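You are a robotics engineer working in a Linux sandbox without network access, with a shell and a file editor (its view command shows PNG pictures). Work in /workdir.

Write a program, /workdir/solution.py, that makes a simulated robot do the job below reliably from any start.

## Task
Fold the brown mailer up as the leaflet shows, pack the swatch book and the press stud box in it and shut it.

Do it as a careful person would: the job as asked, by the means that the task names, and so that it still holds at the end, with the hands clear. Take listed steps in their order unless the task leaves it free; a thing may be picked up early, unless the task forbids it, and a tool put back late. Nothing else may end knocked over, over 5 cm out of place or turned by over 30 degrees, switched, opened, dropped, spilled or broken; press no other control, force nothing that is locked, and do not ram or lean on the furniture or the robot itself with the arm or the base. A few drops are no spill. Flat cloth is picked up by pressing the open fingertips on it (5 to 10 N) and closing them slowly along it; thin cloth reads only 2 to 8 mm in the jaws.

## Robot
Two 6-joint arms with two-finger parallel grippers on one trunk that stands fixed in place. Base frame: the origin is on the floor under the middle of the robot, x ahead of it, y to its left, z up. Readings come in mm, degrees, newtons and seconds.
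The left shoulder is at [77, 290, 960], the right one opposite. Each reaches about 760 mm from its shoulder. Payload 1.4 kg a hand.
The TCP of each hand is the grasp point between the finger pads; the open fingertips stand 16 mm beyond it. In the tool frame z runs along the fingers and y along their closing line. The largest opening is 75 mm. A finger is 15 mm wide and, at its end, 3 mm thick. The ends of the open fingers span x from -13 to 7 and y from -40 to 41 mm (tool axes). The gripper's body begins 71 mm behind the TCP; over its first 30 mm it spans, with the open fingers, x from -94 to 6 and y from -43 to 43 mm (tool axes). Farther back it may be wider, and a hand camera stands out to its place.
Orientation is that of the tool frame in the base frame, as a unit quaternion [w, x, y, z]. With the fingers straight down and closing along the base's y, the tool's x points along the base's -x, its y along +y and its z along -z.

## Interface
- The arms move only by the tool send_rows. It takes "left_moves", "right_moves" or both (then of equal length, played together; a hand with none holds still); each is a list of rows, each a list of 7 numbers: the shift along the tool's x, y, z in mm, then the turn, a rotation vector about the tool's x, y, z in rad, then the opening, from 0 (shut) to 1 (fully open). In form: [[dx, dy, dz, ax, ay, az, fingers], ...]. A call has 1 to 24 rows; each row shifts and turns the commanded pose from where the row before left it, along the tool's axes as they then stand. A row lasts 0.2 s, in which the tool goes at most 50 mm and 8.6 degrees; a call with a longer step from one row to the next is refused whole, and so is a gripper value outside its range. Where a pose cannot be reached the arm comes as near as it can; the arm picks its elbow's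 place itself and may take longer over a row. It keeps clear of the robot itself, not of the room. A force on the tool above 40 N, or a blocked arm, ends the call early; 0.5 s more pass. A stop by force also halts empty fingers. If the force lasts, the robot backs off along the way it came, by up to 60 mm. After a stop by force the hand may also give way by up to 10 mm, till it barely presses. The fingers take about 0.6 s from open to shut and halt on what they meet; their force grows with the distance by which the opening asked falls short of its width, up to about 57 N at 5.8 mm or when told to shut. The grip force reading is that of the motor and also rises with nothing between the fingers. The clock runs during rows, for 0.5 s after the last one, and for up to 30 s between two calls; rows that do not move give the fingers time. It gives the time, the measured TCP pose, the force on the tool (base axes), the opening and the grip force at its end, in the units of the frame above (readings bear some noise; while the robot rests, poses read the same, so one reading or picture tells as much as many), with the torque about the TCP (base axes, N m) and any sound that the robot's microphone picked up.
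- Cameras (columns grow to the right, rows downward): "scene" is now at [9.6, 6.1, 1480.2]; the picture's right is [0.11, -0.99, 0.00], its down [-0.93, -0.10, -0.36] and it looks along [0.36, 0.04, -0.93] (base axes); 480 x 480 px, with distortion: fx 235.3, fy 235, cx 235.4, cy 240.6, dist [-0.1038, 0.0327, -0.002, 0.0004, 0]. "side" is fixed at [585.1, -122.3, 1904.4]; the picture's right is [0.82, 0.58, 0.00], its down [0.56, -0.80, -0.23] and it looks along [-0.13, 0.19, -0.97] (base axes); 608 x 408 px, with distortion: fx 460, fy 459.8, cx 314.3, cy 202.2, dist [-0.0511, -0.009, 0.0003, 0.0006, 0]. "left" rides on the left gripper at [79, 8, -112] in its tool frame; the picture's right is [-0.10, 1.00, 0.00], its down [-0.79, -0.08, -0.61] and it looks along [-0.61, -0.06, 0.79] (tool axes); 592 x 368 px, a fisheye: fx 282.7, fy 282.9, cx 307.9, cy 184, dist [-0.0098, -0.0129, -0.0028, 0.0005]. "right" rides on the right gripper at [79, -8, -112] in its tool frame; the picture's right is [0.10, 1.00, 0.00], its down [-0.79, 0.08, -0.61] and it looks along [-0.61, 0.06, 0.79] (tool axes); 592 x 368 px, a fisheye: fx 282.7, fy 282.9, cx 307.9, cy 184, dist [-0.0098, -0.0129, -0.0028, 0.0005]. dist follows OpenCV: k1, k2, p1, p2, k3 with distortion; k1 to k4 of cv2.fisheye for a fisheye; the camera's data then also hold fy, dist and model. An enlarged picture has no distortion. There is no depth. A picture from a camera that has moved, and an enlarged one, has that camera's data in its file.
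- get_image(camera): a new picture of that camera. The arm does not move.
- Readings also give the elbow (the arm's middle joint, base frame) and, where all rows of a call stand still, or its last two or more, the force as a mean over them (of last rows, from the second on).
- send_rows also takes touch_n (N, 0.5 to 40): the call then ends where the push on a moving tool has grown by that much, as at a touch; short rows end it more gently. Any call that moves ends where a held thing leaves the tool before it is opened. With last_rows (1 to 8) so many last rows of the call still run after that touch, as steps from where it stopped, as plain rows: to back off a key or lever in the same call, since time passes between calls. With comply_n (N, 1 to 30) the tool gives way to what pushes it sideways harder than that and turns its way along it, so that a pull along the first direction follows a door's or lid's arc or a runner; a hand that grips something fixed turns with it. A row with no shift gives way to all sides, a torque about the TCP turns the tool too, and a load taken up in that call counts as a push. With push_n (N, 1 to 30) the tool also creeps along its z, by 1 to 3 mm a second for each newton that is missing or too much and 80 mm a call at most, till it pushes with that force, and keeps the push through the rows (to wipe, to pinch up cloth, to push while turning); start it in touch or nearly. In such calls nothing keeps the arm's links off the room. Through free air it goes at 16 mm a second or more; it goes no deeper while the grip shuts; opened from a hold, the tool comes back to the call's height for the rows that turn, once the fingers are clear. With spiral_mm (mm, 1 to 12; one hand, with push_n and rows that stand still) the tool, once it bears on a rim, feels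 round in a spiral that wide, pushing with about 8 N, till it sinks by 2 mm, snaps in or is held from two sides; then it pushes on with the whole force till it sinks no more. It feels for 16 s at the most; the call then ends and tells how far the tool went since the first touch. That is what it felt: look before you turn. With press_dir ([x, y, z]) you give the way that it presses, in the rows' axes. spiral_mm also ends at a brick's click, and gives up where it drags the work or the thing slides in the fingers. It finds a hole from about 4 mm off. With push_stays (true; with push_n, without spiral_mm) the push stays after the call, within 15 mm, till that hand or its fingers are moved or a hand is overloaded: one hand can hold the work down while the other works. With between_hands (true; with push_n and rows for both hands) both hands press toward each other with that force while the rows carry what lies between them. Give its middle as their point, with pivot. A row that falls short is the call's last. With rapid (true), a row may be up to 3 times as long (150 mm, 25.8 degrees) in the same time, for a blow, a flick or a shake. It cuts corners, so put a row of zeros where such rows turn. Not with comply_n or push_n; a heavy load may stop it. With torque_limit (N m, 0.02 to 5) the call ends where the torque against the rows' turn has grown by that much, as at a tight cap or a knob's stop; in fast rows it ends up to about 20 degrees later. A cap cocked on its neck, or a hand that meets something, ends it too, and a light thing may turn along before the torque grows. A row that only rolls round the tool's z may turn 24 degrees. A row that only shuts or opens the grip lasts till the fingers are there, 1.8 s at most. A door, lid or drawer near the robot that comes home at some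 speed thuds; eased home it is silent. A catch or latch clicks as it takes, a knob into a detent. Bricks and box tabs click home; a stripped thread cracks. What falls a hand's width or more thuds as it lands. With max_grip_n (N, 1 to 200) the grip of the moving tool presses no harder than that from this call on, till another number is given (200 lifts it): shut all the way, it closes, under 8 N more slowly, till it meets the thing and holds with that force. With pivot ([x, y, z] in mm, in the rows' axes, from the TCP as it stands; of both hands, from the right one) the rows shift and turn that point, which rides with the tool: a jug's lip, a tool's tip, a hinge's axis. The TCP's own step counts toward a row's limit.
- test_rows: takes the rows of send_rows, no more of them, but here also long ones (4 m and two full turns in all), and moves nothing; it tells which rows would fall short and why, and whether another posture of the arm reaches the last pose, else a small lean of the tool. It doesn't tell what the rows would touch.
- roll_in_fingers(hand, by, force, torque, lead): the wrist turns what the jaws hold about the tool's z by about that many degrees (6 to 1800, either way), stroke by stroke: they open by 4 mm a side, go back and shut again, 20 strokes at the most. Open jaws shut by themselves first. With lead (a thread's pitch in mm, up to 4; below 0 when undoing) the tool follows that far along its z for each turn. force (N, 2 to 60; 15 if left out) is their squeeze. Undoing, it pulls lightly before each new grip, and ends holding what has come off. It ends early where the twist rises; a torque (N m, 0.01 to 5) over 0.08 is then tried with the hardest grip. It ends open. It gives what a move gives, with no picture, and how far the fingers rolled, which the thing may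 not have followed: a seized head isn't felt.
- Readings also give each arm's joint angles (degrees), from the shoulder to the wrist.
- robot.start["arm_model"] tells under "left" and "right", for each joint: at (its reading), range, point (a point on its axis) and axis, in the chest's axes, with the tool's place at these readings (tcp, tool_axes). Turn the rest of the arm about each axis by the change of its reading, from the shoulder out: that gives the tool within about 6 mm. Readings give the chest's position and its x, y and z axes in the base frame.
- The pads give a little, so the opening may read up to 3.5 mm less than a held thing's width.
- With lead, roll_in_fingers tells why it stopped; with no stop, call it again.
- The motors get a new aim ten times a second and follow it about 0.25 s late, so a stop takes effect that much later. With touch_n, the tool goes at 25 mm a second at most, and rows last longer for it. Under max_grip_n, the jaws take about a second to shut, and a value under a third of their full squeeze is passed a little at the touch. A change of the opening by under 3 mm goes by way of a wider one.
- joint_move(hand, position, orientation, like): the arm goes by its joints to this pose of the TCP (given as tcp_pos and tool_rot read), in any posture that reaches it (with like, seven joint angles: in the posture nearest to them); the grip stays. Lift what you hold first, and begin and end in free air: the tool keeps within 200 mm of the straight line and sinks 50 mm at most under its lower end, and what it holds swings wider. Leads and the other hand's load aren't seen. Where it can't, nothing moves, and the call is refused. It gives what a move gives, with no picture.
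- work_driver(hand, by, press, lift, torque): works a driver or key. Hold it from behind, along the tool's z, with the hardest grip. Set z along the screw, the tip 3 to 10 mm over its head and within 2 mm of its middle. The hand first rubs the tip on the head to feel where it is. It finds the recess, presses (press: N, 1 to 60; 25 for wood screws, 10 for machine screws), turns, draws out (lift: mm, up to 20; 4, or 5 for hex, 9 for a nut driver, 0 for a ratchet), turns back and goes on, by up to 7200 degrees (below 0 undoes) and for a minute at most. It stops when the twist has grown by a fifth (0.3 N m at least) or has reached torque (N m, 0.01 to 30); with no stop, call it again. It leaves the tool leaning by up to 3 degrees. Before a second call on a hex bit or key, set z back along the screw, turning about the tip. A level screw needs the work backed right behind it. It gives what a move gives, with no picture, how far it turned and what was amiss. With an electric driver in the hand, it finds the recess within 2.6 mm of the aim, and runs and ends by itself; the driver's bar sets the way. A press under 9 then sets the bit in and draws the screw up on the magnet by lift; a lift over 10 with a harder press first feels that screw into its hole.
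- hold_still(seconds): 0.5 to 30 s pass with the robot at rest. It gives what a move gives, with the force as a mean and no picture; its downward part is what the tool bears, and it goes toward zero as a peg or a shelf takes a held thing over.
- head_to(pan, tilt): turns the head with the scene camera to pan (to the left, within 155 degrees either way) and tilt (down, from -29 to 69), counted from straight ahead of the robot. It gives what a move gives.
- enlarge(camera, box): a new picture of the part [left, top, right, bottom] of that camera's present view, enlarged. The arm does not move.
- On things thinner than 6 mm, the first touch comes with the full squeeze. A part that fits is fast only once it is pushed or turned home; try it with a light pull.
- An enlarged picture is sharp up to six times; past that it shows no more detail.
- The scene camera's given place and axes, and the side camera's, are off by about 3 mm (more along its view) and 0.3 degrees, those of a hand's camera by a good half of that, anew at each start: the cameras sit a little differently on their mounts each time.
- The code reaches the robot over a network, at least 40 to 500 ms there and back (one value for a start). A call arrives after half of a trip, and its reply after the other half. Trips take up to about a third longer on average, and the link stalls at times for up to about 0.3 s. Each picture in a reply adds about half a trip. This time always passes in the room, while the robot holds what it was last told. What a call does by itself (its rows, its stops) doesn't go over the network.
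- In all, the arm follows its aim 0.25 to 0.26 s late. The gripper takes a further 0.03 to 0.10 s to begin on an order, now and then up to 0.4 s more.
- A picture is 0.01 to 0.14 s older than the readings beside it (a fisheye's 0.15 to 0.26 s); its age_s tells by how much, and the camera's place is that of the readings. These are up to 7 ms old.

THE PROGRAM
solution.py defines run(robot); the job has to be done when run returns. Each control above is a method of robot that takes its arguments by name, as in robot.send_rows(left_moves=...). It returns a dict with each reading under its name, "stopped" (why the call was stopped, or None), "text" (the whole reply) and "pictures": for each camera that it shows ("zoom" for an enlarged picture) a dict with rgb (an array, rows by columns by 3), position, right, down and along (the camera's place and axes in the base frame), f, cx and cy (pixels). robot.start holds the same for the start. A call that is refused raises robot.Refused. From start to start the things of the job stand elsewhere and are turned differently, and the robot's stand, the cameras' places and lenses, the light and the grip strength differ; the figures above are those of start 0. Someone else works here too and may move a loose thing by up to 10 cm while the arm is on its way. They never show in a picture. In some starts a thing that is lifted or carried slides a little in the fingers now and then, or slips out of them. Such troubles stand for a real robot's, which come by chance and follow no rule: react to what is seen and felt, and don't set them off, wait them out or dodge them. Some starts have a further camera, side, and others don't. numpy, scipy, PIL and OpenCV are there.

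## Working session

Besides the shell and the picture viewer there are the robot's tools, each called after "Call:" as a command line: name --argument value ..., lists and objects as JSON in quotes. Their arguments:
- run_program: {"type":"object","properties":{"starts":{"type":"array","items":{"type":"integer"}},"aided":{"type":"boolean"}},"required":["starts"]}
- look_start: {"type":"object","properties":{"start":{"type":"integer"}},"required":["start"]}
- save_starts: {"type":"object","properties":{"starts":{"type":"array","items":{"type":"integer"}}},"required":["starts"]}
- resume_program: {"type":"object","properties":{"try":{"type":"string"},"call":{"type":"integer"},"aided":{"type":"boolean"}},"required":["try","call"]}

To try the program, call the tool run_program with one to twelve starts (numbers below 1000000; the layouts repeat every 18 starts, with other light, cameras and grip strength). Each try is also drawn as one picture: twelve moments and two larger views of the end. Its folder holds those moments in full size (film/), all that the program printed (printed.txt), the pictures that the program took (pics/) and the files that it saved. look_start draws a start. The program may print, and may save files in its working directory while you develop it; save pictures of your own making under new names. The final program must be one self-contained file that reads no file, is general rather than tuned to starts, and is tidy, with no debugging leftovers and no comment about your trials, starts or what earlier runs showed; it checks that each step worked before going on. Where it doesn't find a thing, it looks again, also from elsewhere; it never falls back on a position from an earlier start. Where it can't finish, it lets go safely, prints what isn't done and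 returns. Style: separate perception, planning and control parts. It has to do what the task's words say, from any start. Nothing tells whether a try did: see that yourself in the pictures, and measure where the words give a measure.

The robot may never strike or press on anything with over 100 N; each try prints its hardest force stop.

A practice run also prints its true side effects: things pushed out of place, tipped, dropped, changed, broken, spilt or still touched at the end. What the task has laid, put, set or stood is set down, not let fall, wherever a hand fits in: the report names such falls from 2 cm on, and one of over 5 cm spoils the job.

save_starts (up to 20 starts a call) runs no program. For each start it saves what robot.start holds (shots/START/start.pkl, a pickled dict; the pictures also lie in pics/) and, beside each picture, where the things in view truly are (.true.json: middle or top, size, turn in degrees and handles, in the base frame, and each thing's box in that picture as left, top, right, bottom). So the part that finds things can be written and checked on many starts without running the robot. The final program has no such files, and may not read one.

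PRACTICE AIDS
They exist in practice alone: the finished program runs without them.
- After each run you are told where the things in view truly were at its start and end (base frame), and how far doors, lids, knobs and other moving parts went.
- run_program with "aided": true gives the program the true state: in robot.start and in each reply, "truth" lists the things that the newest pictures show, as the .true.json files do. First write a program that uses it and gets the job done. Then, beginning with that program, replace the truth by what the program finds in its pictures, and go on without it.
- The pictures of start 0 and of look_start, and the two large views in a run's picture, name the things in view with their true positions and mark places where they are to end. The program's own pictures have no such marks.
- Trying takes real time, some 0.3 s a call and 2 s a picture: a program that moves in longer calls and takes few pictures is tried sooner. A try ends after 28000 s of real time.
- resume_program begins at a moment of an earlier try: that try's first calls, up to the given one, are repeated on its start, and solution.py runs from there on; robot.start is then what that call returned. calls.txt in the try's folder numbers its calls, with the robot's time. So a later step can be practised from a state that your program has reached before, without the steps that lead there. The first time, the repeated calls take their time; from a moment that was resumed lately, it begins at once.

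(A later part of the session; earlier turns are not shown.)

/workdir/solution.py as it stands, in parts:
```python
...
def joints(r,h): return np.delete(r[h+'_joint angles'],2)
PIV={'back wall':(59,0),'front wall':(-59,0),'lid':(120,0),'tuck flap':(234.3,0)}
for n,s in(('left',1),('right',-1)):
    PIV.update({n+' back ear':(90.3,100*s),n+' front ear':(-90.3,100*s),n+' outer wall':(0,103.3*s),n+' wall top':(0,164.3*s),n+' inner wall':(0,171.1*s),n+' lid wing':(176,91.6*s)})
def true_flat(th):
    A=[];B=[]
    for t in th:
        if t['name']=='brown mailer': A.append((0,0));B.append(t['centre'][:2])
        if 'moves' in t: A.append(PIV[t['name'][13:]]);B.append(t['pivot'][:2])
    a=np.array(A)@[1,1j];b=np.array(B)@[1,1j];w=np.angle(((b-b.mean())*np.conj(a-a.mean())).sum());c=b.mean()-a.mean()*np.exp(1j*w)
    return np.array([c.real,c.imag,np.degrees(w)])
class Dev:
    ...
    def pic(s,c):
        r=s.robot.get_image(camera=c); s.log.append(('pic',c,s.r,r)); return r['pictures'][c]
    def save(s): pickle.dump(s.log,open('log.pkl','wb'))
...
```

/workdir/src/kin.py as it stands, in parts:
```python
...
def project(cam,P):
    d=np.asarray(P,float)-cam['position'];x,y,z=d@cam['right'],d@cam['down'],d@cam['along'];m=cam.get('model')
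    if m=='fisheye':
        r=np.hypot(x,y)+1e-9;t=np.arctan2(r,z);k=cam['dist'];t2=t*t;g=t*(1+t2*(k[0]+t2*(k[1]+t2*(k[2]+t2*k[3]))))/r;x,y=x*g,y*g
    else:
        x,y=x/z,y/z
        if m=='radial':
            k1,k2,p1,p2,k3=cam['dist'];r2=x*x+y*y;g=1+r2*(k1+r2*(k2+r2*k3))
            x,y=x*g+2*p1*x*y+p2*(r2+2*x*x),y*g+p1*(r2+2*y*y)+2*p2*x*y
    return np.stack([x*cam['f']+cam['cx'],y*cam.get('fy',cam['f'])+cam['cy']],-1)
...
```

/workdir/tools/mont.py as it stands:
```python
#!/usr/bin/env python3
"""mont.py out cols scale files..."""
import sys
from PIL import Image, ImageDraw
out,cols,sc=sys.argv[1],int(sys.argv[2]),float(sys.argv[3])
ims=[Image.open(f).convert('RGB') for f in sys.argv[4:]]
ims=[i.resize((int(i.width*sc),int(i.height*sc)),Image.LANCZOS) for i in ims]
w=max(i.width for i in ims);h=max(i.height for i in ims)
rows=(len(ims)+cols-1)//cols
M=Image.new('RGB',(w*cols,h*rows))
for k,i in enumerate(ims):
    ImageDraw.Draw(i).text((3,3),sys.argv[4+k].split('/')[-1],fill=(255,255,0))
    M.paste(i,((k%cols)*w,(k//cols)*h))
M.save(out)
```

```bash
cd /workdir; cat > src/a_model.py <<'E'
"""Folds a roll-end mailer with two arms, packs two things in it and shuts it.

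Units are mm, degrees and newtons.  The mailer's own frame has its origin on
the table under the middle of the floor panel, X toward the lid, Y to the left
and Z up.
"""
import cv2
import numpy as np
from scipy.optimize import least_squares, minimize
from scipy.spatial.transform import Rotation


class Failure(Exception):
    """A step of the job could not be done."""


# =============================================================================
# Models: geometry, the arms and the mailer
# =============================================================================

EX, EY, EZ = np.eye(3)
SIDE = {"left": 1, "right": -1}
TABLE_Z = 740.0


def vec(*values):
    return np.array(values, float)


def unit(v):
    return v / (np.linalg.norm(v, axis=-1, keepdims=True) + 1e-12)


def cos(angle):
    return np.cos(np.radians(angle))


def sin(angle):
    return np.sin(np.radians(angle))


def atan2(y, x):
    return np.degrees(np.arctan2(y, x))


def wrap(angle, period=360.0):
    return (angle + period / 2) % period - period / 2


def rx(angle):
    c, s = cos(angle), sin(angle)
    return np.array([[1, 0, 0], [0, c, -s], [0, s, c]])


def ry(angle):
    c, s = cos(angle), sin(angle)
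    return np.array([[c, 0, s], [0, 1, 0], [-s, 0, c]])


def rz(angle):
    c, s = cos(angle), sin(angle)
    return np.array([[c, -s, 0], [s, c, 0], [0, 0, 1]])


def from_rotvec(v):
    return cv2.Rodrigues(np.radians(np.asarray(v, float)))[0]


def to_rotvec(R):
    return np.degrees(Rotation.from_matrix(R).as_rotvec())


class Pose:
    """A rigid placement: `a @ b` chains two, `a(points)` maps points."""

    def __init__(self, p=(0, 0, 0), R=None):
        self.p = np.asarray(p, float)
        self.R = np.eye(3) if R is None else R

    def __matmul__(self, other):
        return Pose(self(other.p), self.R @ other.R)

    def __call__(self, points):
        return np.asarray(points, float) @ self.R.T + self.p

    def inv(self):
        return Pose(-self.R.T @ self.p, self.R.T)

    def nudged(self, x):
        """Shifted by x[:3] and turned on the spot by x[3:], in outer axes."""
        return Pose(self.p + x[:3], from_rotvec(x[3:6]) @ self.R)

    def minus(self, other):
        return np.r_[self.p - other.p, to_rotvec(self.R @ other.R.T)]

    def shifted(self, by):
        return Pose(self.p + by, self.R)

    @property
    def heading(self):
        return atan2(self.R[1, 0], self.R[0, 0])


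def on_table(x, y, heading):
    return Pose((x, y, TABLE_Z), rz(heading))


def turn_about(point, R):
    point = np.asarray(point, float)
    return Pose(point - R @ point, R)


# ---- arms -------------------------------------------------------------------

JOINT_LOW = vec(-148, -88, 2, -88, 2, -118)
JOINT_HIGH = vec(173, 118, 175, 88, 178, 118)
UPPER_ARM, FOREARM, WRIST = 264.0, vec(-60, 0, 245), 74.0
WRIST_TO_TCP = vec(44, 0, 166.3)
TIP = vec(0, 0, 16)
FULL_OPENING = 75.0
SERVO_GIVE = np.degrees(1 / vec(80, 80, 80, 10, 10, 10))   # degrees per N m, seen in the readings
LINK_GIVE = vec(0.05, 0.05, 0.07, 0.65, 0.6, 0.5)          # degrees per N m, not seen in them


def arm_base(hand):
    return vec(60, 300 * SIDE[hand], 960)


def arm_chain(hand, q):
    """Points on the six joint axes, the axes, and the tool's pose."""
    s = SIDE[hand]
    R1 = rz(-s * q[0])
    R2 = R1 @ ry(q[1])
    R3 = R2 @ ry(q[2])
    R4 = R3 @ ry(q[3])
    R6 = R4 @ rx(-s * (q[4] - 90)) @ rz(-s * q[5])
    points = np.cumsum([arm_base(hand), 20 * R1[:, 0], UPPER_ARM * R2[:, 2], R3 @ FOREARM,
                        WRIST * R4[:, 2], np.zeros(3)], axis=0)
    axes = np.array([-s * EZ, R1[:, 1], R1[:, 1], R1[:, 1], -s * R4[:, 0], -s * R6[:, 2]])
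    return points, axes, Pose(points[5] + R6 @ WRIST_TO_TCP, R6)


def forward(hand, q):
    return arm_chain(hand, q)[2]


def inverse(hand, pose):
    """Joint angles for a tool pose, and how far inside the arm's limits it lies."""
    s = SIDE[hand]
    w = pose.p - pose.R @ WRIST_TO_TCP - arm_base(hand)
    azimuth = atan2(w[1], w[0])
    M = rz(-azimuth) @ pose.R
    swing = np.degrees(np.arcsin(np.clip(-M[1, 2], -1, 1)))
    pitch = atan2(M[0, 2], M[2, 2]) % 360
    roll = atan2(M[1, 0], M[1, 1])
    r = np.hypot(w[0], w[1]) - 20 - WRIST * sin(pitch)
    z = w[2] - WRIST * cos(pitch)
    fore = np.linalg.norm(FOREARM)
    bend = np.degrees(np.arccos(np.clip((r * r + z * z - UPPER_ARM ** 2 - fore ** 2) / (2 * UPPER_ARM * fore), -1, 1)))
    shoulder = atan2(r, z) - atan2(fore * sin(bend), UPPER_ARM + fore * cos(bend))
    elbow = bend + atan2(-FOREARM[0], FOREARM[2])
    q = vec(-s * azimuth, shoulder, elbow, pitch - shoulder - elbow, 90 - s * swing, -s * roll)
    return q, min((q - JOINT_LOW).min(), (JOINT_HIGH - q).min(), (UPPER_ARM + fore - np.hypot(r, z)) / 2)


def weight_torques(hand, q):
    points, axes, tool = arm_chain(hand, q)
    centres = np.array([(points[1] + points[2]) / 2, (points[2] + points[3]) / 2, points[4], points[5],
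                        tool((-40, 0, -90))])
    weights = -9.81 * vec(1.47, 0.98, 0.47, 0.4, 0.6)
    levers = np.array([(weights[max(j - 1, 0):, None] * (centres[max(j - 1, 0):] - points[j])).sum(0)
                       for j in range(6)])
    return (axes[:, 0] * levers[:, 1] - axes[:, 1] * levers[:, 0]) / 1000


def push_torques(hand, q, force, at=TIP):
    points, axes, tool = arm_chain(hand, q)
    return np.cross(axes, tool(at) - points) @ force / 1000


class ArmErrors:
    """Maps joint readings to the true poses of the tool and of its camera.

    The parameters are the joints' zero offsets, the error of the arm's
    mounting and the error of the camera's mounting.
    """

    EXPECTED = np.r_[np.zeros(6), 0, 0, 5, 0, -0.9, 0, np.zeros(6)]
    SPREAD = np.r_[1, 1, 1, 3, 3, 3, 8, 8, 8, 0.4, 0.4, 1, 1.8, 1.8, 1.8, 0.2, 0.2, 0.2]
    WORK_CENTRE = vec(400, 0, 800)

    def __init__(self, hand, params=None):
        self.hand = hand
        self.params = self.EXPECTED if params is None else params
        self.stand = turn_about(self.WORK_CENTRE, from_rotvec(self.params[9:12])).shifted(self.params[6:9])
        s = SIDE[hand]
        self.camera = Pose((79, 7.8 * s, -112.2), rz(5.6 * s) @ ry(-37.7) @ rz(90)).nudged(self.params[12:])

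    def tool(self, q, slack=0.0, force=None):
        """`slack` is the way the first joint last turned; `force` is what the tool exerts."""
        torque = weight_torques(self.hand, q)
        if force is not None:
            torque = torque - push_torques(self.hand, q, force)
        play = vec(0, 0.02, 0.02, 0.08, 0.08, 0) * np.tanh(torque / 0.05)
        play[0] = -0.14 * slack
        return self.stand @ forward(self.hand, q + self.params[:6] + LINK_GIVE * torque + play)

    def joints(self, pose, force=None):
        """Joint readings that put the tool at a true pose, and their margin to the limits."""
        q, margin = inverse(self.hand, self.stand.inv() @ pose)
        torque = weight_torques(self.hand, q)
        if force is not None:
            torque = torque - push_torques(self.hand, q, force)
        play = vec(0, 0.02, 0.02, 0.08, 0.08, 0) * np.tanh(torque / 0.05)
        q = q - self.params[:6] - LINK_GIVE * torque - play
        return q, min(margin + 2, (q - JOINT_LOW).min(), (JOINT_HIGH - q).min())


def tool_axes(yaw, lean=0.0, toward=0.0):
    """Fingers down with their sloping edge facing `yaw`, then pointed `lean` degrees toward `toward`."""
    return rz(toward) @ ry(-lean) @ rz(yaw - toward) @ np.diag([-1.0, 1.0, -1.0])


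def tool_at(point, R, at=TIP):
    """The tool pose that has its own point `at` on `point`."""
    return Pose(np.asarray(point, float) - R @ at, R)


# ---- mailer -----------------------------------------------------------------

CARD = 2.9
HALF_OUTLINE = [
    (-120.3, 0), (-120.3, 11.5), (-120.3, 100.3), (-118.3, 100.5), (-116.5, 129), (-102, 155.2), (-66, 155.2),
    (-62, 151.5), (-60.5, 152), (-60.5, 164.5), (-56.7, 165), (-53.5, 230.7), (-44, 230.7), (-41, 233.4),
    (-22, 233.4), (-19, 230.7), (19, 230.7), (22, 233.4), (41, 233.4), (44, 230.7), (53.5, 230.7), (56.7, 165),
    (60.5, 164.5), (60.5, 152), (62, 151.5), (66, 155.2), (102, 155.2), (116.5, 129), (118.3, 100.5), (121.5, 95),
    (124.5, 103), (130, 113), (142, 125.5), (154, 134.5), (171, 144.7), (209.5, 144.7), (228.5, 93), (234.5, 92.5),
    (235.5, 88), (268, 88), (276.5, 86.3), (283.5, 81.5), (288.3, 74.5), (290, 66), (290, 0)]
OUTLINE = np.array(HALF_OUTLINE + [(x, -y) for x, y in HALF_OUTLINE[-2:0:-1]], float)


def edge_samples(polygon, step=6.0):
    """Points along a flat polygon's longer edges, and the outward normals there."""
    polygon = np.asarray(polygon, float)
    following = np.roll(polygon, -1, axis=0)
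    winding = np.sign((polygon[:, 0] * following[:, 1] - polygon[:, 1] * following[:, 0]).sum())
    points, normals = [], []
    for a, b in zip(polygon, following):
        length = np.linalg.norm(b - a)
        if length < 8:
            continue
        along = (b - a) / length
        count = max(1, int((length - 4) / step))
        for distance in 2 + (np.arange(count) + 0.5) * (length - 4) / count:
            points.append([*(a + along * distance), 0])
            normals.append([winding * along[1], -winding * along[0], 0])
    return np.array(points), np.array(normals)

E
cat > src/b_see.py <<'E'

# =============================================================================
# Perception
# =============================================================================

class View:
    """A picture with its camera's model and pose."""

    def __init__(self, picture, pose=None):
        self.data = picture
        self.rgb = np.asarray(picture["rgb"], np.float32)
        if pose is None:
            axes = np.column_stack([picture["right"], picture["down"], picture["along"]])
            pose = Pose(picture["position"], Rotation.from_matrix(axes).as_matrix())
        self.pose = pose

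    def project(self, points, pose=None):
        local = (pose or self.pose).inv()(points)
        x, y, z = local[..., 0], local[..., 1], local[..., 2]
        data = self.data
        if data.get("model") == "fisheye":
            r = np.hypot(x, y) + 1e-9
            t = np.minimum(np.arctan2(r, z), 1.5)
            k, t2 = data["dist"], t * t
            gain = t * (1 + t2 * (k[0] + t2 * (k[1] + t2 * (k[2] + t2 * k[3])))) / r
            x, y = x * gain, y * gain
        else:
            z = np.maximum(z, 1.0)
            x, y = x / z, y / z
            if data.get("dist") is not None:
                k1, k2, p1, p2, k3 = data["dist"]
                r2 = x * x + y * y
                gain = 1 + r2 * (k1 + r2 * (k2 + r2 * k3))
                x, y = (x * gain + 2 * p1 * x * y + p2 * (r2 + 2 * x * x),
                        y * gain + p1 * (r2 + 2 * y * y) + 2 * p2 * x * y)
        return np.stack([x * data["f"] + data["cx"], y * data.get("fy", data["f"]) + data["cy"]], -1)

    def shows(self, pixels, border=3):
        rows, columns = self.rgb.shape[:2]
        return np.all((pixels >= border) & (pixels <= (columns - 1 - border, rows - 1 - border)), axis=-1)


def sample(image, pixels):
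    pixels = pixels.astype(np.float32)
    return cv2.remap(image, pixels[..., 0], pixels[..., 1], cv2.INTER_LINEAR, borderMode=cv2.BORDER_REPLICATE)


def warmth(rgb):
    """High on brown card, near zero on grey, below zero on blue; shadows change it little."""
    return (rgb[..., 0] - rgb[..., 2]) / (rgb.mean(-1) + 12)


def redness(rgb):
    """Near zero on card and on grey, high on red-brown."""
    return (rgb[..., 0] - 2 * rgb[..., 1] + rgb[..., 2]) / (rgb.mean(-1) + 12)


def image_normals(view, points, normals, tangents, pose=None):
    """Pixels of edge points, and the unit directions across the edges in the picture."""
    pixels = view.project(points, pose)
    along = view.project(points + tangents, pose) - pixels
    across = unit(np.stack([along[:, 1], -along[:, 0]], 1))
    outward = ((view.project(points + normals, pose) - pixels) * across).sum(1)
    return pixels, across * np.where(outward < 0, -1, 1)[:, None]


def card_edge_offsets(view, pixels, across, reach):
    """How far along `across` the card gives way to the table, and where that was found at all."""
    light = view.rgb.mean(-1)
    steps = np.arange(-reach - 3, reach + 3.01, 0.25)
    lines = pixels[:, None] + steps[None, :, None] * across[:, None]
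    warm = sample(cv2.GaussianBlur(warmth(view.rgb), (0, 0), 0.7), lines)
    lit = sample(light, lines)
    plausible = (lit[:, :-24] > 35) & (lit[:, 24:] > 0.45 * lit[:, :-24]) & (warm[:, :-24] - warm[:, 24:] > 0.22)
    score = np.where(plausible, warm[:, 6:-18] - warm[:, 18:-6], 0)
    best = score.argmax(1)
    found = (score.max(1) > 0.13) & (best > 0) & (best < score.shape[1] - 1) & view.shows(pixels)
    rough = steps[best + 12]
    fine = rough[:, None] + np.arange(-3, 3.01, 0.5)
    colours = sample(view.rgb, pixels[:, None] + fine[..., None] * across[:, None])
    card, ground = colours[:, :2].mean(1), colours[:, -2:].mean(1)
    only_card = card - ground * ((card * ground).sum(1) / ((ground * ground).sum(1) + 1))[:, None]
    share = (colours * only_card[:, None]).sum(2) / ((card * only_card).sum(1) + 1e-3)[:, None]
    return rough + np.clip((share[:, 2:-2].mean(1) - 0.5) * 4.5, -1, 1), found


def robust_step(jacobian, offsets, prior, x, reach):
    """One outlier-proof Gauss-Newton step toward measured edge offsets."""
    step = np.zeros(len(x))
    for i in range(8):
        left = offsets - jacobian @ step
        weight = 1 / (1 + (left / max(0.5, reach * 0.7 ** i / 2)) ** 2) ** 2
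        information = jacobian.T @ (jacobian * weight[:, None])
        step = np.linalg.solve(information + prior, jacobian.T @ (weight * offsets) - prior @ x)
    return step, information, int((np.abs(offsets - jacobian @ step) < 0.8).sum())


def fit_blank(view, blank, spread, reaches):
    """Fits the flat blank's outline to a view.

    Returns the blank's pose, the information on its six nudges, and the count of edge points that agree.
    """
    flat, flat_normals = edge_samples(OUTLINE)
    faces_camera = ((blank.inv()(view.pose.p) - flat) * flat_normals).sum(1) > 0
    flat[:, 2] = np.where(faces_camera, 0.5, CARD)
    x = np.zeros(6)
    for reach in reaches:
        pose = blank.nudged(x)
        normals = flat_normals @ pose.R.T
        pixels, across = image_normals(view, pose(flat), normals, np.cross(EZ, normals))
        offsets, found = card_edge_offsets(view, pixels, across, reach)
        jacobian = np.stack([((view.project(blank.nudged(x + 0.01 * e)(flat)) - pixels) * across).sum(1) / 0.01
                             for e in np.eye(6)], 1)
        prior = np.diag(1 / np.square(spread)) * (reach / 3) ** 2 * (2 if reach > 10 else 0.1)
        step, information, agreeing = robust_step(jacobian[found], offsets[found], prior, x, reach)
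        x = x + step
    return blank.nudged(x), information, agreeing


def top_view(view, xs, ys, z):
    """The picture laid out on a level plane, rows along x and columns along y, and what of it is in view."""
    grid = np.stack(np.meshgrid(xs, ys, [z], indexing="ij"), -1)[:, :, 0]
    pixels = view.project(grid)
    return sample(view.rgb, pixels), view.shows(pixels)


def search_blank(view, cell=5.0):
    """The rough pose of the flat blank anywhere on the table, and how well it matches (1 is perfect)."""
    xs, ys = np.arange(-160, 1000, cell), np.arange(-760, 760, cell)
    rgb, shown = top_view(view, xs, ys, TABLE_Z)
    warm = warmth(rgb)
    middle = warm[np.ix_((xs > 280) & (xs < 720), np.abs(ys) < 400)]
    grey, brown = np.percentile(middle, (25, 93))
    card = np.clip((warm - grey) / max(brown - grey, 0.25), 0, 1) * (redness(rgb) < 0.22) * shown
    half = int(330 / cell)
    best = (-1, None)
    for heading in range(-180, 180, 4):
        corners = OUTLINE @ rz(heading)[:2, :2].T / cell + half
        inside = cv2.fillPoly(np.zeros((2 * half + 1,) * 2, np.float32), [np.int32(corners[:, ::-1] * 16)], 1, shift=4)
        rim = cv2.dilate(inside, np.ones((9, 9))) - inside
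        score = cv2.matchTemplate(card.astype(np.float32), inside / inside.sum() - rim / rim.sum(), cv2.TM_CCORR)
        row, column = np.unravel_index(score.argmax(), score.shape)
        if score[row, column] > best[0]:
            best = (score[row, column], on_table(xs[row + half], ys[column + half], heading))
    return best[1], best[0]


def fingertip_pixel(view, near):
    """The end of a dark fingertip against a plain bright ground, or None."""
    u0, v0 = np.round(near).astype(int) - (22, 18)
    patch = cv2.resize(view.rgb[v0:v0 + 36, u0:u0 + 44].mean(-1), None, fx=4, fy=4, interpolation=cv2.INTER_CUBIC)
    dark, bright = np.percentile(patch[-24:], 8), np.median(patch[:60])
    if bright < 1.8 * dark or np.percentile(patch[:20], 3) < 0.7 * bright:
        return None
    labels = cv2.connectedComponents((patch < (dark + bright) / 2).astype(np.uint8))[1]
    v, u = np.nonzero(labels == np.bincount(labels[-1], minlength=2)[1:].argmax() + 1)
    if not len(v):
        return None
    return vec(u0 + (u[v < v.min() + 12].mean() + 0.5) / 4 - 0.5, v0 + v.min() / 4 - 0.5)


def fit_arm_errors(hand, shots, blank):
    """Calibrates an arm from (joint readings, slack, picture) shots of the flat blank, fingers shut.

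    Returns the errors and the count of shots that agree with them.
    """
    errors = ArmErrors(hand)
    corner = vec(6.2, 0, 16)
    tips = [fingertip_pixel(view, view.project(corner))
            for view in (View(picture, errors.camera) for _, _, picture in shots)]
    tips = [tip for tip in tips if tip is not None]
    lens = View(shots[0][2])
    wobble = np.diag(np.square([0.5, 0.5, 0.4, 0.12, 0.12, 0.12]))
    sightings = {}

    def misfit(guess, i):
        in_camera, whiten = sightings[i]
        return whiten @ (guess.tool(*shots[i][:2]) @ guess.camera @ in_camera).minus(blank)

    def residuals(params):
        guess = ArmErrors(hand, params)
        parts = [(params - guess.EXPECTED) / guess.SPREAD] + [misfit(guess, i) for i in sightings]
        if tips:
            parts.append((lens.project(corner, guess.camera) - np.median(tips, axis=0)) / 0.4)
        return np.concatenate(parts)

    for again in (False, True):
        for i, (q, slack, picture) in enumerate(shots):
            view = View(picture, errors.tool(q, slack) @ errors.camera)
            reaches = (8, 5, 3, 3) if again else (40, 30, 20, 12, 8, 5, 3, 3)
            seen, information, agreeing = fit_blank(view, blank, (25, 25, 15, 4, 4, 4), reaches)
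            sightings.pop(i, None)
            if agreeing > 80:
                doubt = np.linalg.inv(information / 0.4 ** 2 + 1e-3 * np.eye(6)) + wobble
                sightings[i] = (view.pose.inv() @ seen, np.linalg.cholesky(np.linalg.inv(doubt)).T)
            if i == len(shots) - 1 or (not again and len(sightings) <= 2):
                errors = ArmErrors(hand, least_squares(residuals, errors.params, loss="soft_l1", f_scale=2.5,
                                                       x_scale=errors.SPREAD, ftol=1e-4).x)
    return errors, sum(np.linalg.norm(misfit(errors, i)) < 8 for i in sightings)

E
cat > tools/t1.py <<'E'
exec(open('src/a_model.py').read());exec(open('src/b_see.py').read())
import pickle,glob,json,time
np.set_printoptions(precision=2,suppress=True,linewidth=200)
K={};exec(open('src/kin.py').read(),K)
for s in range(18):
    d=pickle.load(open(f'shots/{s}/start.pkl','rb'));B=K['true_flat'](json.load(open(f'shots/{s}/pics/000_side.true.json'))['things'])
    v=View(d['pictures']['scene']);t=time.time();b,sc=search_blank(v);b2,_,n=fit_blank(v,b,(20,20,.01,.001,.001,5),(8,5,3,3))
    print(s,round(float(sc),2),np.r_[b2.p[:2],b2.heading]-B,n,end=' | ')
D=pickle.load(open('pics/cal.pkl','rb'));print()
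for run in sorted(glob.glob('runs/004*')):
    L=pickle.load(open(run+'/log.pkl','rb'));th={}
    for l in L:
        for t in l[-1]['truth']: th[t['name']]=t
    B=on_table(*K['true_flat'](th.values()))
    for h in SIDE:
        E=[d for d in D if d[:2]==(run,h)];sl=[np.tanh((d[8][0]-d[2][0])/.2) for d in E]
        S=[(K['joints'](l[2],h),0,l[3]['pictures'][h]) for l in L if l[0]=='pic' and l[1]==h];S=[(a,b,c) for (a,_,c),b in zip(S,sl)]
        t=time.time();e,n=fit_arm_errors(h,S[::4],B);t=time.time()-t;e2,n2=fit_arm_errors(h,S,B)
        dd=np.array([e.tool(*s[:2]).minus(e2.tool(*s[:2])) for s in S]);print(h,n,n2,round(t,1),e2.params[12:15],dd.mean(0)[:3],dd.std(0)[:3])
E
python3 tools/t1.py
```

```text
0 0.79 [2.5 3.4 0.1] 186 | 1 0.75 [-2.2 -6.5  0.2] 134 | 2 0.63 [ 3.   1.  -0.1] 145 | 3 0.84 [ 2.2  3.8 -0.3] 206 | 4 0.73 [4.1 6.5 0.3] 153 | 5 0.56 [ 8.9 -1.   0. ] 167 | 6 0.71 [ 5.1 -0.7  0. ] 154 | 7 0.71 [5.  0.8 0.1] 151 | 8 0.69 [-3.   8.5  0.1] 135 | 9 0.81 [-1.2 -1.3 -0.1] 167 | 10 0.75 [ 0.6 -2.3  0.2] 159 | 11 0.63 [5.1 6.7 0.2] 131 | 12 0.67 [ 8.1 -1.4 -0.2] 140 | 13 0.83 [ 3.3 -0.3 -0.1] 199 | 14 0.65 [-5.4  2.4  0.1] 150 | 15 0.8 [ 2.5  4.7 -0.1] 193 | 16 0.79 [ 1.9 -0.1 -0.3] 180 | 17 0.75 [3.5 0.4 0.4] 166 | 
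left 7 26 1.4 [ 1.9  1.9 -1.7] [-0.3  0.2  0.8] [0.2 0.1 0.2]
right 7 26 1.4 [-2.6  1.9  3.3] [-0.6 -0.5  1. ] [0.1 0.2 0.3]
left 7 26 1.3 [ 0.4  0.  -0. ] [ 0.2  0.2 -0.5] [0.1 0.1 0.1]
right 7 26 1.3 [-0.1  0.5  1.3] [-0.2  0.1 -0.2] [0.2 0.2 0.2]
left 7 26 1.8 [ 1.6 -1.9 -1.7] [-0.1  0.2  0.4] [0.1 0.1 0.1]
right 7 26 1.2 [ 0.9  0.7 -0.3] [ 0.1  0.1 -0.7] [0.1 0.  0.1]
```

```bash
cd /workdir; cat > src/d_ctl.py <<'E'

# =============================================================================
# Control
# =============================================================================

JOINT_LAG = vec(0.2, 0.75, 0.35, 0.35, 0.35, 0.35)    # degrees by which friction holds a joint back
JOINT_SAG = vec(0, 0.2, 0, 0.1, 0, 0)
NO_FORCE = np.zeros(3)


class Aim:
    """What a hand is to do at one moment: its true pose, the force it exerts, its opening in mm."""

    def __init__(self, pose, force=NO_FORCE, opening=None):
        self.pose, self.force, self.opening = pose, np.asarray(force, float), opening

    def toward(self, other, share):
        turn = from_rotvec(to_rotvec(other.pose.R @ self.pose.R.T) * share)
        tip = self.pose(TIP) + (other.pose(TIP) - self.pose(TIP)) * share
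        return Aim(tool_at(tip, turn @ self.pose.R), self.force + (other.force - self.force) * share, other.opening)


class Arm:
    """Turns aims into rows, making up for the arm's errors, softness and friction."""

    def __init__(self, hand, rig):
        self.hand, self.side, self.rig = hand, SIDE[hand], rig
        self.errors = ArmErrors(hand)
        self.way = np.zeros(6)
        self.command = self.read_pose()
        self.goal_joints = self.read_joints()
        self.aim = Aim(self.errors.tool(self.goal_joints), opening=self.width)

    def reading(self, name):
        return self.rig.readings[f"{self.hand}_{name}"]

    def read_pose(self):
        return Pose(self.reading("tcp_pos"), Rotation.from_quat(np.roll(self.reading("tool_rot"), -1)).as_matrix())

    def read_joints(self):
        """Joint angles that agree with the TCP reading, which is the finer of the two."""
        by_joints = forward(self.hand, np.delete(self.reading("joint angles"), 2))
        pose = self.read_pose()
        return inverse(self.hand, pose.nudged(by_joints.minus(pose) * (0, 0, 0, 0.5, 0.5, 0.5)))[0]

    @property
    def width(self):
        return float(self.reading("width"))

    @property
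    def force(self):
        """What the tool exerts."""
        readings = self.rig.readings
        return -vec(*readings.get(f"{self.hand}_mean force", readings[f"{self.hand}_contact_force"]))

    @property
    def pose(self):
        force = self.force
        return self.errors.tool(self.read_joints(), self.way[0], force if np.linalg.norm(force) > 2.5 else None)

    @property
    def tip(self):
        return self.pose(TIP)

    def command_for(self, aim):
        q, margin = self.errors.joints(aim.pose, aim.force)
        if margin < -3:
            raise Failure(f"the {self.hand} arm does not reach {aim.pose.p.round()}")
        self.way = np.clip(self.way + (q - self.goal_joints) / 0.15, -1, 1)
        self.goal_joints = q
        self.aim = Aim(aim.pose, aim.force, self.aim.opening if aim.opening is None else aim.opening)
        q = q + JOINT_LAG * self.way - JOINT_SAG + SERVO_GIVE * push_torques(self.hand, q, aim.force)
        q = np.clip(q, JOINT_LOW + 1, JOINT_HIGH - 1)
        q[2] = max(q[2], 24.0)
        return forward(self.hand, q)

    def row_to(self, command):
        step = command.minus(self.command)
        row = [*(step[:3] @ self.command.R), *np.radians(step[3:] @ self.command.R), self.aim.opening / FULL_OPENING]
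        self.command = command
        return [float(value) for value in row[:6]] + [float(np.clip(row[6], 0, 1))]


class Rig:
    """The robot: its two arms, its cameras and its latest readings."""

    def __init__(self, robot):
        self.robot = robot
        self.readings = robot.start
        self.left, self.right = Arm("left", self), Arm("right", self)
        self.arms = (self.left, self.right)
        self.heard = ""

    def call(self, name, **arguments):
        reply = getattr(self.robot, name)(**arguments)
        if "left_tcp_pos" in reply:
            self.readings = reply
            self.heard += reply["text"]
        return reply

    def picture(self, camera):
        return self.call("get_image", camera=camera)["pictures"][camera]

    def play(self, paths, rest=0):
        """Plays one aim a row for each arm in `paths`, then `rest` still rows."""
        rows = {arm: [] for arm in paths}
        for i in range(max(map(len, paths.values())) + rest):
            ends = {arm: Aim(arm.command_for(path[min(i, len(path) - 1)])) for arm, path in paths.items()}
            steps = [ends[arm].pose.minus(arm.command) for arm in paths]
            parts = 1 + int(max(max(np.linalg.norm(s[:3]) / 46, np.linalg.norm(s[3:]) / 8.3) for s in steps))
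            for arm in paths:
                start = Aim(arm.command)
                rows[arm] += [arm.row_to(start.toward(ends[arm], (k + 1) / parts).pose) for k in range(parts)]
        count = len(next(iter(rows.values())))
        for part in np.array_split(np.arange(count), (count + 23) // 24):
            reply = self.call("send_rows", **{f"{arm.hand}_moves": [rows[arm][i] for i in part] for arm in rows})
            if reply["stopped"]:
                raise Failure(f"a move was stopped: {reply['stopped']}")

    def move(self, aims, speed=12.0, turn=5.0, rest=0):
        """Moves arms in step along straight lines through their lists of aims, at most `speed` mm a row."""
        paths = {arm: [] for arm in aims}
        last = {arm: arm.aim for arm in aims}
        for i in range(max(map(len, aims.values()))):
            ends = {arm: way[min(i, len(way) - 1)] for arm, way in aims.items()}
            count = 1 + int(max(max(np.linalg.norm(ends[arm].pose(TIP) - last[arm].pose(TIP)) / speed,
                                    np.linalg.norm(ends[arm].pose.minus(last[arm].pose)[3:]) / turn,
                                    np.linalg.norm(ends[arm].force - last[arm].force) / 2.5) for arm in aims))
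            for arm in aims:
                paths[arm] += [last[arm].toward(ends[arm], (k + 1) / count) for k in range(count)]
            last = ends
        self.play(paths, rest)

    def swing(self, aims, rest=0):
        """Moves arms through free air to their aims, evenly in their joints."""
        ends = {arm: arm.errors.joints(aim.pose)[0] for arm, aim in aims.items()}
        count = 2 + int(max(max(np.abs(ends[arm] - arm.goal_joints).max() / 7,
                                np.linalg.norm(aims[arm].pose.p - arm.aim.pose.p) / 35) for arm in aims))
        self.play({arm: [Aim(arm.errors.tool(q), opening=aim.opening)
                         for q in np.linspace(arm.goal_joints, ends[arm], count + 1)[1:-1]] + [aim]
                   for arm, aim in aims.items()}, rest)

    def rebase(self, arm):
        """Makes the robot's own commanded pose known again; the hand has to be in free air."""
        pose = arm.read_pose()
        self.call("joint_move", hand=arm.hand, position=pose.p.tolist(),
                  orientation=np.roll(Rotation.from_matrix(pose.R).as_quat(), 1).tolist(),
                  like=list(arm.reading("joint angles")))
        arm.command = pose
        arm.goal_joints = inverse(arm.hand, pose)[0]
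        arm.aim = Aim(arm.errors.tool(arm.goal_joints), opening=arm.aim.opening)


class Job:
    def __init__(self, robot):
        self.rig = Rig(robot)
        self.left, self.right = self.rig.arms
        self.scene = None
        self.box = None

    def park(self, *arms):
        self.rig.swing({arm: Aim(tool_at((270, 390 * arm.side, 940), tool_axes(0)), opening=0) for arm in arms})

    def close_up(self, points):
        """An enlarged scene picture that holds the given points."""
        pixels = self.scene.project(points)
        middle = (pixels.min(0) + pixels.max(0)) / 2
        half = max(np.ptp(pixels, axis=0).max() / 2, 38)
        box = np.clip(np.r_[middle - half, middle + half], 0, self.scene.rgb.shape[0] - 1)
        reply = self.rig.call("enlarge", camera="scene", box=[int(v) for v in box])
        return View(reply["pictures"]["zoom"], self.scene.pose)

    def survey(self):
        self.rig.call("head_to", pan=0, tilt=60)
        self.park(*self.rig.arms)
        for arm in self.rig.arms:
            self.rig.rebase(arm)
        self.scene = View(self.rig.picture("scene"))
        rough, score = search_blank(self.scene)
        view = self.close_up(rough(np.c_[OUTLINE, np.zeros(len(OUTLINE))]))
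        level = fit_blank(view, rough, (20, 20, 0.01, 0.001, 0.001, 5), (20, 10, 5, 3))[0]
        seen, _, agreeing = fit_blank(view, level, (5, 5, 5, 0.3, 0.3, 1), (3, 3))
        self.box = on_table(*seen.p[:2], seen.heading)
        self.scene.pose = self.box @ seen.inv() @ self.scene.pose

    def calibrate(self, arm):
        shots = []
        target = self.box((40, 20 * arm.side, 0))
        azimuth = atan2(*(target - arm_base(arm.hand))[1::-1])
        for roll, lean, toward, distance in ((-90, 25, 0, 290), (-55, 30, -90, 270), (-20, 0, 0, 250), (0, 30, 0, 330),
                                             (30, 30, 90, 280), (60, 15, 180, 250), (95, 25, 30, 300), (90, 15, -90, 240)):
            R = tool_axes(azimuth + roll * arm.side, lean, azimuth + toward * arm.side)
            pose = tool_at(target, R, arm.errors.camera((0, 0, distance)))
            pose = pose.shifted(EZ * max(0, TABLE_Z + 75 - pose.p[2]))
            if arm.errors.joints(pose)[1] > 4:
                self.rig.swing({arm: Aim(pose, opening=0)}, rest=2)
                shots.append((arm.read_joints(), arm.way[0], self.rig.picture(arm.hand)))
        arm.errors, agreeing = fit_arm_errors(arm.hand, shots, self.box)
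        arm.aim.pose = arm.errors.tool(arm.goal_joints)
        say('cal', len(shots), agreeing, arm.errors.params)
        self.park(arm)

E
cat > src/z_dev.py <<'E'

# ---- development harness ----
import pickle, base64, zlib, traceback, sys, io
np.set_printoptions(precision=1, suppress=True, linewidth=200, legacy='1.25')
_OUT=None;_SEEN=set()
def say(*a):
    print(*[round(float(x),2) if isinstance(x,(float,np.floating)) else x for x in a],file=_OUT,flush=True)
class Spy:
    def __init__(s,robot,n): s._r=robot;s.start=robot.start;s.Refused=robot.Refused;s.n=n;s.log=[];s.keys=set(robot.start)|{'taken','truth','left_mean force','right_mean force'}
    def __getattr__(s,name):
        def f(**k):
            s.n+=1
            r=getattr(s._r,name)(**k)
            s.log.append((s.n,name,k,{a:b for a,b in r.items()}))
            ex={a:r[a] for a in r if a not in s.keys and 'allow a turn' not in a}
            odd=[l for l in r['text'].split('\n') if ':' not in l and name not in('enlarge','get_image')]
            if ex or r['stopped'] or odd: say('  #',s.n,name,r['stopped'],ex,odd)
            return r
        return f
class _P(pickle.Pickler):
    def persistent_id(s,o):
        if isinstance(o,Spy): return 'robot'
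        if isinstance(o,type) and globals().get(o.__name__) is o and o.__name__!='Rotation': return o.__name__
        if isinstance(o,np.ndarray) and o.size>50000: return o.shape
def dumps(o): b=io.BytesIO();_P(b).dump(o);return b.getvalue()
def loads(b,spy=None):
    class U(pickle.Unpickler):
        def persistent_load(s,i): return spy if i=='robot' else np.zeros(i,'f') if isinstance(i,tuple) else globals()[i]
    return U(io.BytesIO(b)).load()
def checkpoint(job,name):
    n=job.rig.robot.n;open(f'ck_{name}.pkl','wb').write(pickle.dumps((n,dumps(job))));say('== CK',name,'call',n,'t',job.rig.readings['time_s'])
ABBR={'front wall':'F','back wall':'B','lid':'lid','tuck flap':'tuck'}
for _n in('left','right'):
    for _a,_b in(('front ear','fe'),('back ear','be'),('outer wall','o'),('wall top','t'),('inner wall','i'),('lid wing','w')): ABBR[_n+' '+_a]=_n[0].upper()+_b
def peek(job,label,pt=(30,0,30),half=170,cam='side'):
    """enlarged picture of a fixed camera, prints true state if aided"""
    if cam=='scene': v=job.scene
    elif cam=='side': v=job._side
    if cam in SIDE: r=job.rig.call('get_image',camera=cam)
    else:
        if v is None: return
        P=job.box(pt);c=v.project(P);b=half*v.data['f']/v.pose.inv()(P)[2];H,W=v.rgb.shape[:2]
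        r=job.rig.call('enlarge',camera=cam,box=[int(x) for x in np.clip(np.r_[c-b,c+b],0,[W,H,W,H])])
    a={};s=''
    for t in r.get('truth') or []:
        if 'moves' in t: a[ABBR[t['name'][13:]]]=t['now']
        if t['name']=='brown mailer': s=f"box d{job.box.inv()(t['centre']).round()} a{wrap(t['yaw']+90-job.box.heading):.0f} t{t['tilt']}"
    say('[%d]'%job.rig.robot.n,label,s,' '.join(f'{k}={v:.0f}' for k,v in sorted(a.items()) if abs(v)>.9))
    im=list(r['pictures'].values())[0]['rgb'];cv2.imwrite('pk_%03d_%s.jpg'%(job.rig.robot.n,label.replace(' ','_')),im[...,::-1])
    return a
def where(job,arm,label=''):
    b=job.box;say('   ',arm.hand[0],label,'tip',b.inv()(arm.tip),'err',(arm.tip-arm.aim.pose(TIP))@b.R,'F',arm.force@b.R,'w',arm.width)
def run(robot):
    global _OUT
    _OUT=open('out.txt','w');spy=Spy(robot,0)
    try:
        if STATE:
            spy.n,b=pickle.loads(zlib.decompress(base64.b64decode(STATE)));job=loads(b,spy)
            if 'left_tcp_pos' in robot.start: job.rig.readings=robot.start
            spy.keys|=set(job.rig.readings)
        else:
            job=Job(spy);p=robot.start['pictures'].get('side');job._side=View(p) if p else None
        experiment(job)
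    except Exception:
        say(traceback.format_exc()[-900:])
    pickle.dump([(n,a,k,{x:({c:{u:w for u,w in p.items() if u!='rgb'} for c,p in y.items()} if x=='pictures' else y) for x,y in r.items()}) for n,a,k,r in spy.log],open('log.pkl','wb'))
E
cat > tools/build.py <<'E'
#!/usr/bin/env python3
"""build.py exp_file [run ckname]  -> solution.py (dev build)"""
import sys,glob,zlib,base64,pickle
src=''.join(open(f).read() for f in sorted(glob.glob('/workdir/src/[a-z]_*.py')))
st=''
if len(sys.argv)>2:
    run=glob.glob(f'/workdir/runs/{sys.argv[2]}*')[0];b=open(f'{run}/ck_{sys.argv[3]}.pkl','rb').read();print('resume',run.split('/')[-1],'call',pickle.loads(b)[0]);st=base64.b64encode(zlib.compress(b)).decode()
code=src+f'\nSTATE="{st}"\n'+open(sys.argv[1]).read()
compile(code,'solution.py','exec');open('/workdir/solution.py','w').write(code)
E
chmod +x tools/build.py; mkdir -p exp; cat > exp/e1.py <<'E'
def experiment(job):
    rig=job.rig;L,R=rig.arms
    job.survey()
    for a in rig.arms: job.calibrate(a)
    B=job.box
    def A(p,Rm,f=(0,0,0),g=None,at=TIP): return Aim(B@tool_at(p,Rm,at),B.R@vec(*f),g)
    RL=tool_axes(-90,20,-90)
    rig.swing({L:A((0,40,60),RL)});rig.move({L:[A((0,40,10),RL)]},rest=3);where(job,L)
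    rig.move({L:[A((0,40,3),RL),A((0,40,3),RL,(0,0,-14))]},speed=4,rest=3);where(job,L)
    checkpoint(job,'held')
    RR=tool_axes(0,35,90)
    rig.swing({R:A((0,-250,60),RR)});rig.move({R:[A((0,-250,10),RR)]},rest=3);where(job,R)
    rig.move({R:[A((0,-247,1),RR,(0,0,-1.5))]},speed=4,rest=3);where(job,R)
    rig.move({R:[A((0,-232,1),RR,(0,2,-1.5)),A((0,-232,1),RR,(0,4,-1))]},speed=4,rest=3);where(job,R)
    peek(job,'touch',(0,-170,20),90)
    for th in (5,10,20,30,45):
        p=(0,-103-128*cos(th),1+128*sin(th));f=2.5*vec(0,cos(th),-sin(th))+.5*vec(0,sin(th),cos(th))
        rig.move({R:[A(p,RR,f)]},speed=4,rest=3);where(job,R);peek(job,f'lift{th}',(0,-150,40),100)
    peek(job,'hand',cam='right')
    checkpoint(job,'lifted')
E
tools/build.py exp/e1.py
```

```text
(no output)
```

Call:
run_program --starts '[13]' --aided true

```text
start 13: the program ran to its end; ended at 104 s after 57 calls; force stops 0; side effects: mailer is still touched; picture: runs/006_start13/film.png
truly, at the start (base frame, mm): brown mailer middle [373.0, 2.0, 741.0], turned -81.0 degrees; swatch book middle [355.0, 390.0, 748.0], turned 65.0 degrees; brown mailer inside top [377.0, 2.0, 743.0], turned -81.0 degrees; press stud box middle [308.0, -296.0, 749.0], turned 6.0 degrees; brown mailer left wall top middle [347.0, 168.0, 741.0], turned to 0.0 degrees (shut 90.0, open 0.0); brown mailer left inner wall middle [342.0, 200.0, 741.0], turned to 0.0 degrees (shut 90.0, open 0.0); brown mailer left outer wall middle [353.0, 134.0, 741.0], turned to -0.0 degrees (shut 90.0, open 0.0); brown mailer left back ear middle [441.0, 140.0, 741.0], turned to 0.0 degrees (shut 90.0, open 0.0); brown mailer left front ear middle [267.0, 113.0, 741.0], turned to -0.0 degrees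 (shut 90.0, open 0.0); brown mailer right front ear middle [305.0, -136.0, 741.0], turned to -0.0 degrees (shut 90.0, open 0.0); brown mailer right outer wall middle [394.0, -131.0, 741.0], turned to -0.0 degrees (shut 90.0, open 0.0); brown mailer right wall top middle [399.0, -164.0, 741.0], turned to 0.0 degrees (shut 90.0, open 0.0); brown mailer front wall middle [285.0, -12.0, 741.0], turned to 0.0 degrees (shut 90.0, open 0.0); brown mailer left lid wing middle [532.0, 142.0, 741.0], turned to 0.0 degrees (shut 90.0, open 0.0); brown mailer right inner wall middle [404.0, -197.0, 741.0], turned to 0.0 degrees (shut 90.0, open 0.0); brown mailer back wall middle [462.0, 15.0, 741.0], turned to -0.0 degrees (shut 90.0, open 0.0)
truly, at the end (base frame, mm): brown mailer middle [373.0, 2.0, 741.0], turned -81.0 degrees; swatch book middle [355.0, 390.0, 748.0], turned 65.0 degrees; brown mailer inside top [377.0, 2.0, 743.0], turned -81.0 degrees; press stud box middle [308.0, -296.0, 749.0], turned 6.0 degrees; brown mailer left outer wall middle [353.0, 134.0, 741.0], turned to 0.0 degrees (shut 90.0, open 0.0); brown mailer right inner wall middle [404.0, -197.0, 743.0], turned to 0.3 degrees (shut 90.0, open 0.0); brown mailer front wall middle [285.0, -12.0, 741.0], turned to 0.0 degrees (shut 90.0, open 0.0); brown mailer back wall middle [462.0, 15.0, 741.0], turned to 0.0 degrees (shut 90.0, open 0.0); brown mailer right wall top middle [399.0, -164.0, 742.0], turned to 0.4 degrees (shut 90.0, open 0.0); brown mailer right outer wall middle [394.0, -131.0, 742.0], turned to 0.6 degrees (shut 90.0, open 0.0); brown mailer left front ear middle [267.0, 113.0, 742.0], turned to 0.0 degrees (shut 90.0, open 0.0); brown mailer left back ear middle [441.0,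 140.0, 741.0], turned to 0.0 degrees (shut 90.0, open 0.0); brown mailer left wall top middle [347.0, 168.0, 742.0], turned to -0.0 degrees (shut 90.0, open 0.0); brown mailer right front ear middle [305.0, -136.0, 742.0], turned to 0.0 degrees (shut 90.0, open 0.0); brown mailer right back ear middle [480.0, -109.0, 742.0], turned to 0.0 degrees (shut 90.0, open 0.0); brown mailer left inner wall middle [342.0, 200.0, 742.0], turned to -0.0 degrees (shut 90.0, open 0.0)
truly, parts that move: brown mailer left wall top turns from 90 (shut) to 0 (open) degrees: 0 at the start, 0 to 0 on the way, -0 at the end; brown mailer left inner wall turns from 90 (shut) to 0 (open) degrees: 0 at the start, 0 to 0 on the way, -0 at the end; brown mailer left outer wall turns from 90 (shut) to 0 (open) degrees: -0 at the start, -0 to -0 on the way, 0 at the end; brown mailer left back ear turns from 90 (shut) to 0 (open) degrees: 0 at the start, 0 to 0 on the way, 0 at the end; brown mailer left front ear turns from 90 (shut) to 0 (open) degrees: -0 at the start, -0 to -0 on the way, 0 at the end; brown mailer right front ear turns from 90 (shut) to 0 (open) degrees: -0 at the start, -0 to -0 on the way, 0 at the end; brown mailer right outer wall turns from 90 (shut) to 0 (open) degrees: -0 at the start, -0 to 0.6 on the way, 0.6 at the end; brown mailer right wall top turns from 90 (shut) to 0 (open) degrees: 0 at the start, 0 to 0.4 on the way, 0.4 at the end
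```

```bash
cd /workdir; cat > tools/last.sh <<'E'
#!/bin/bash
# last.sh [cols scale [filter]] : print out.txt of newest run and montage its peeks
cd /workdir; R=$(ls -dt runs/*|head -1); echo $R $(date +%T); sed 's/  */ /g' $R/out.txt
F=$(ls $R/pk_*.jpg 2>/dev/null | grep -E "${3:-.}"); [ -n "$F" ] && tools/mont.py pics/m.png ${1:-4} ${2:-0.6} $F
E
chmod +x tools/last.sh; tools/last.sh
```

```text
runs/006_start13 14:44:03
 # 6 enlarge None {'4.17 times; it has an f, cx and cy of its own': ''} []
cal 7 7 [ 0.4 0.6 -1.5 -1.9 0.8 -3.7 -5.2 -2.4 4.1 0. -0.9 0.3 0.4 -0.1 0.2 0.1 -0. -0. ]
cal 7 7 [ 0.3 0.3 -0.1 -1.3 2.1 -0.2 0.1 1.4 6.8 0.1 -1.1 0.2 -0.3 0.7 1.4 -0.1 -0.3 0. ]
 l tip [-1. 39.5 10.9] err [-1. -0.5 0.9] F [ 0. -0. -0.4] w 0.0
 l tip [ 1. 38.9 7.2] err [ 1. -1.1 4.2] F [ 0.5 -0.7 -17.1] w 0.0
== CK held call 41 t 80.9
 r tip [ 1.3 -249.4 9.8] err [ 1.3 0.6 -0.2] F [-0.1 -0.2 -0.7] w 0.0
 r tip [ 2.3 -248.7 1.5] err [ 2.3 -1.7 0.5] F [-0.5 1.5 -4.2] w 0.0
 r tip [ 2.8 -233.5 0.6] err [ 2.8 -1.5 -0.4] F [-1. 4.9 0.5] w 0.0
 # 46 enlarge None {'6.83 times; it has an f, cx and cy of its own': ''} []
[46] touch box d[-3. 3. 1.] a0 t0 
 r tip [ -4. -219.6 16. ] err [-4. 11. 3.8] F [-0.7 0.6 0.7] w 0.0
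 # 48 enlarge None {'6.03 times; it has an f, cx and cy of its own': ''} []
[48] lift5 box d[-3. 3. 1.] a0 t0 
 r tip [ -5.9 -217.3 26.3] err [-5.9 11.7 3.1] F [0.1 0.2 0.7] w 0.0
 # 50 enlarge None {'6.03 times; it has an f, cx and cy of its own': ''} []
[50] lift10 box d[-3. 3. 1.] a0 t0 
 r tip [ -4.6 -212.5 46.5] err [-4.6 10.8 1.8] F [-0. 0.3 0.5] w 0.0
 # 52 enlarge None {'6.03 times; it has an f, cx and cy of its own': ''} []
[52] lift20 box d[-3. 3. 1.] a0 t0 
 r tip [ -2.8 -203.7 66.6] err [-2.8 10.1 1.6] F [-0.5 0.6 0.4] w 0.0
 # 54 enlarge None {'6.03 times; it has an f, cx and cy of its own': ''} []
[54] lift30 box d[-3. 3. 1.] a0 t0 
 r tip [ -3.4 -186.7 89. ] err [-3.4 6.8 -2.5] F [0.2 0.2 0.3] w 0.0
 # 56 enlarge None {'6.03 times; it has an f, cx and cy of its own': ''} []
[56] lift45 box d[-3. 3. 1.] a0 t0 
[57] hand box d[-3. 3. 1.] a0 t0 
== CK lifted call 57 t 103.0
```

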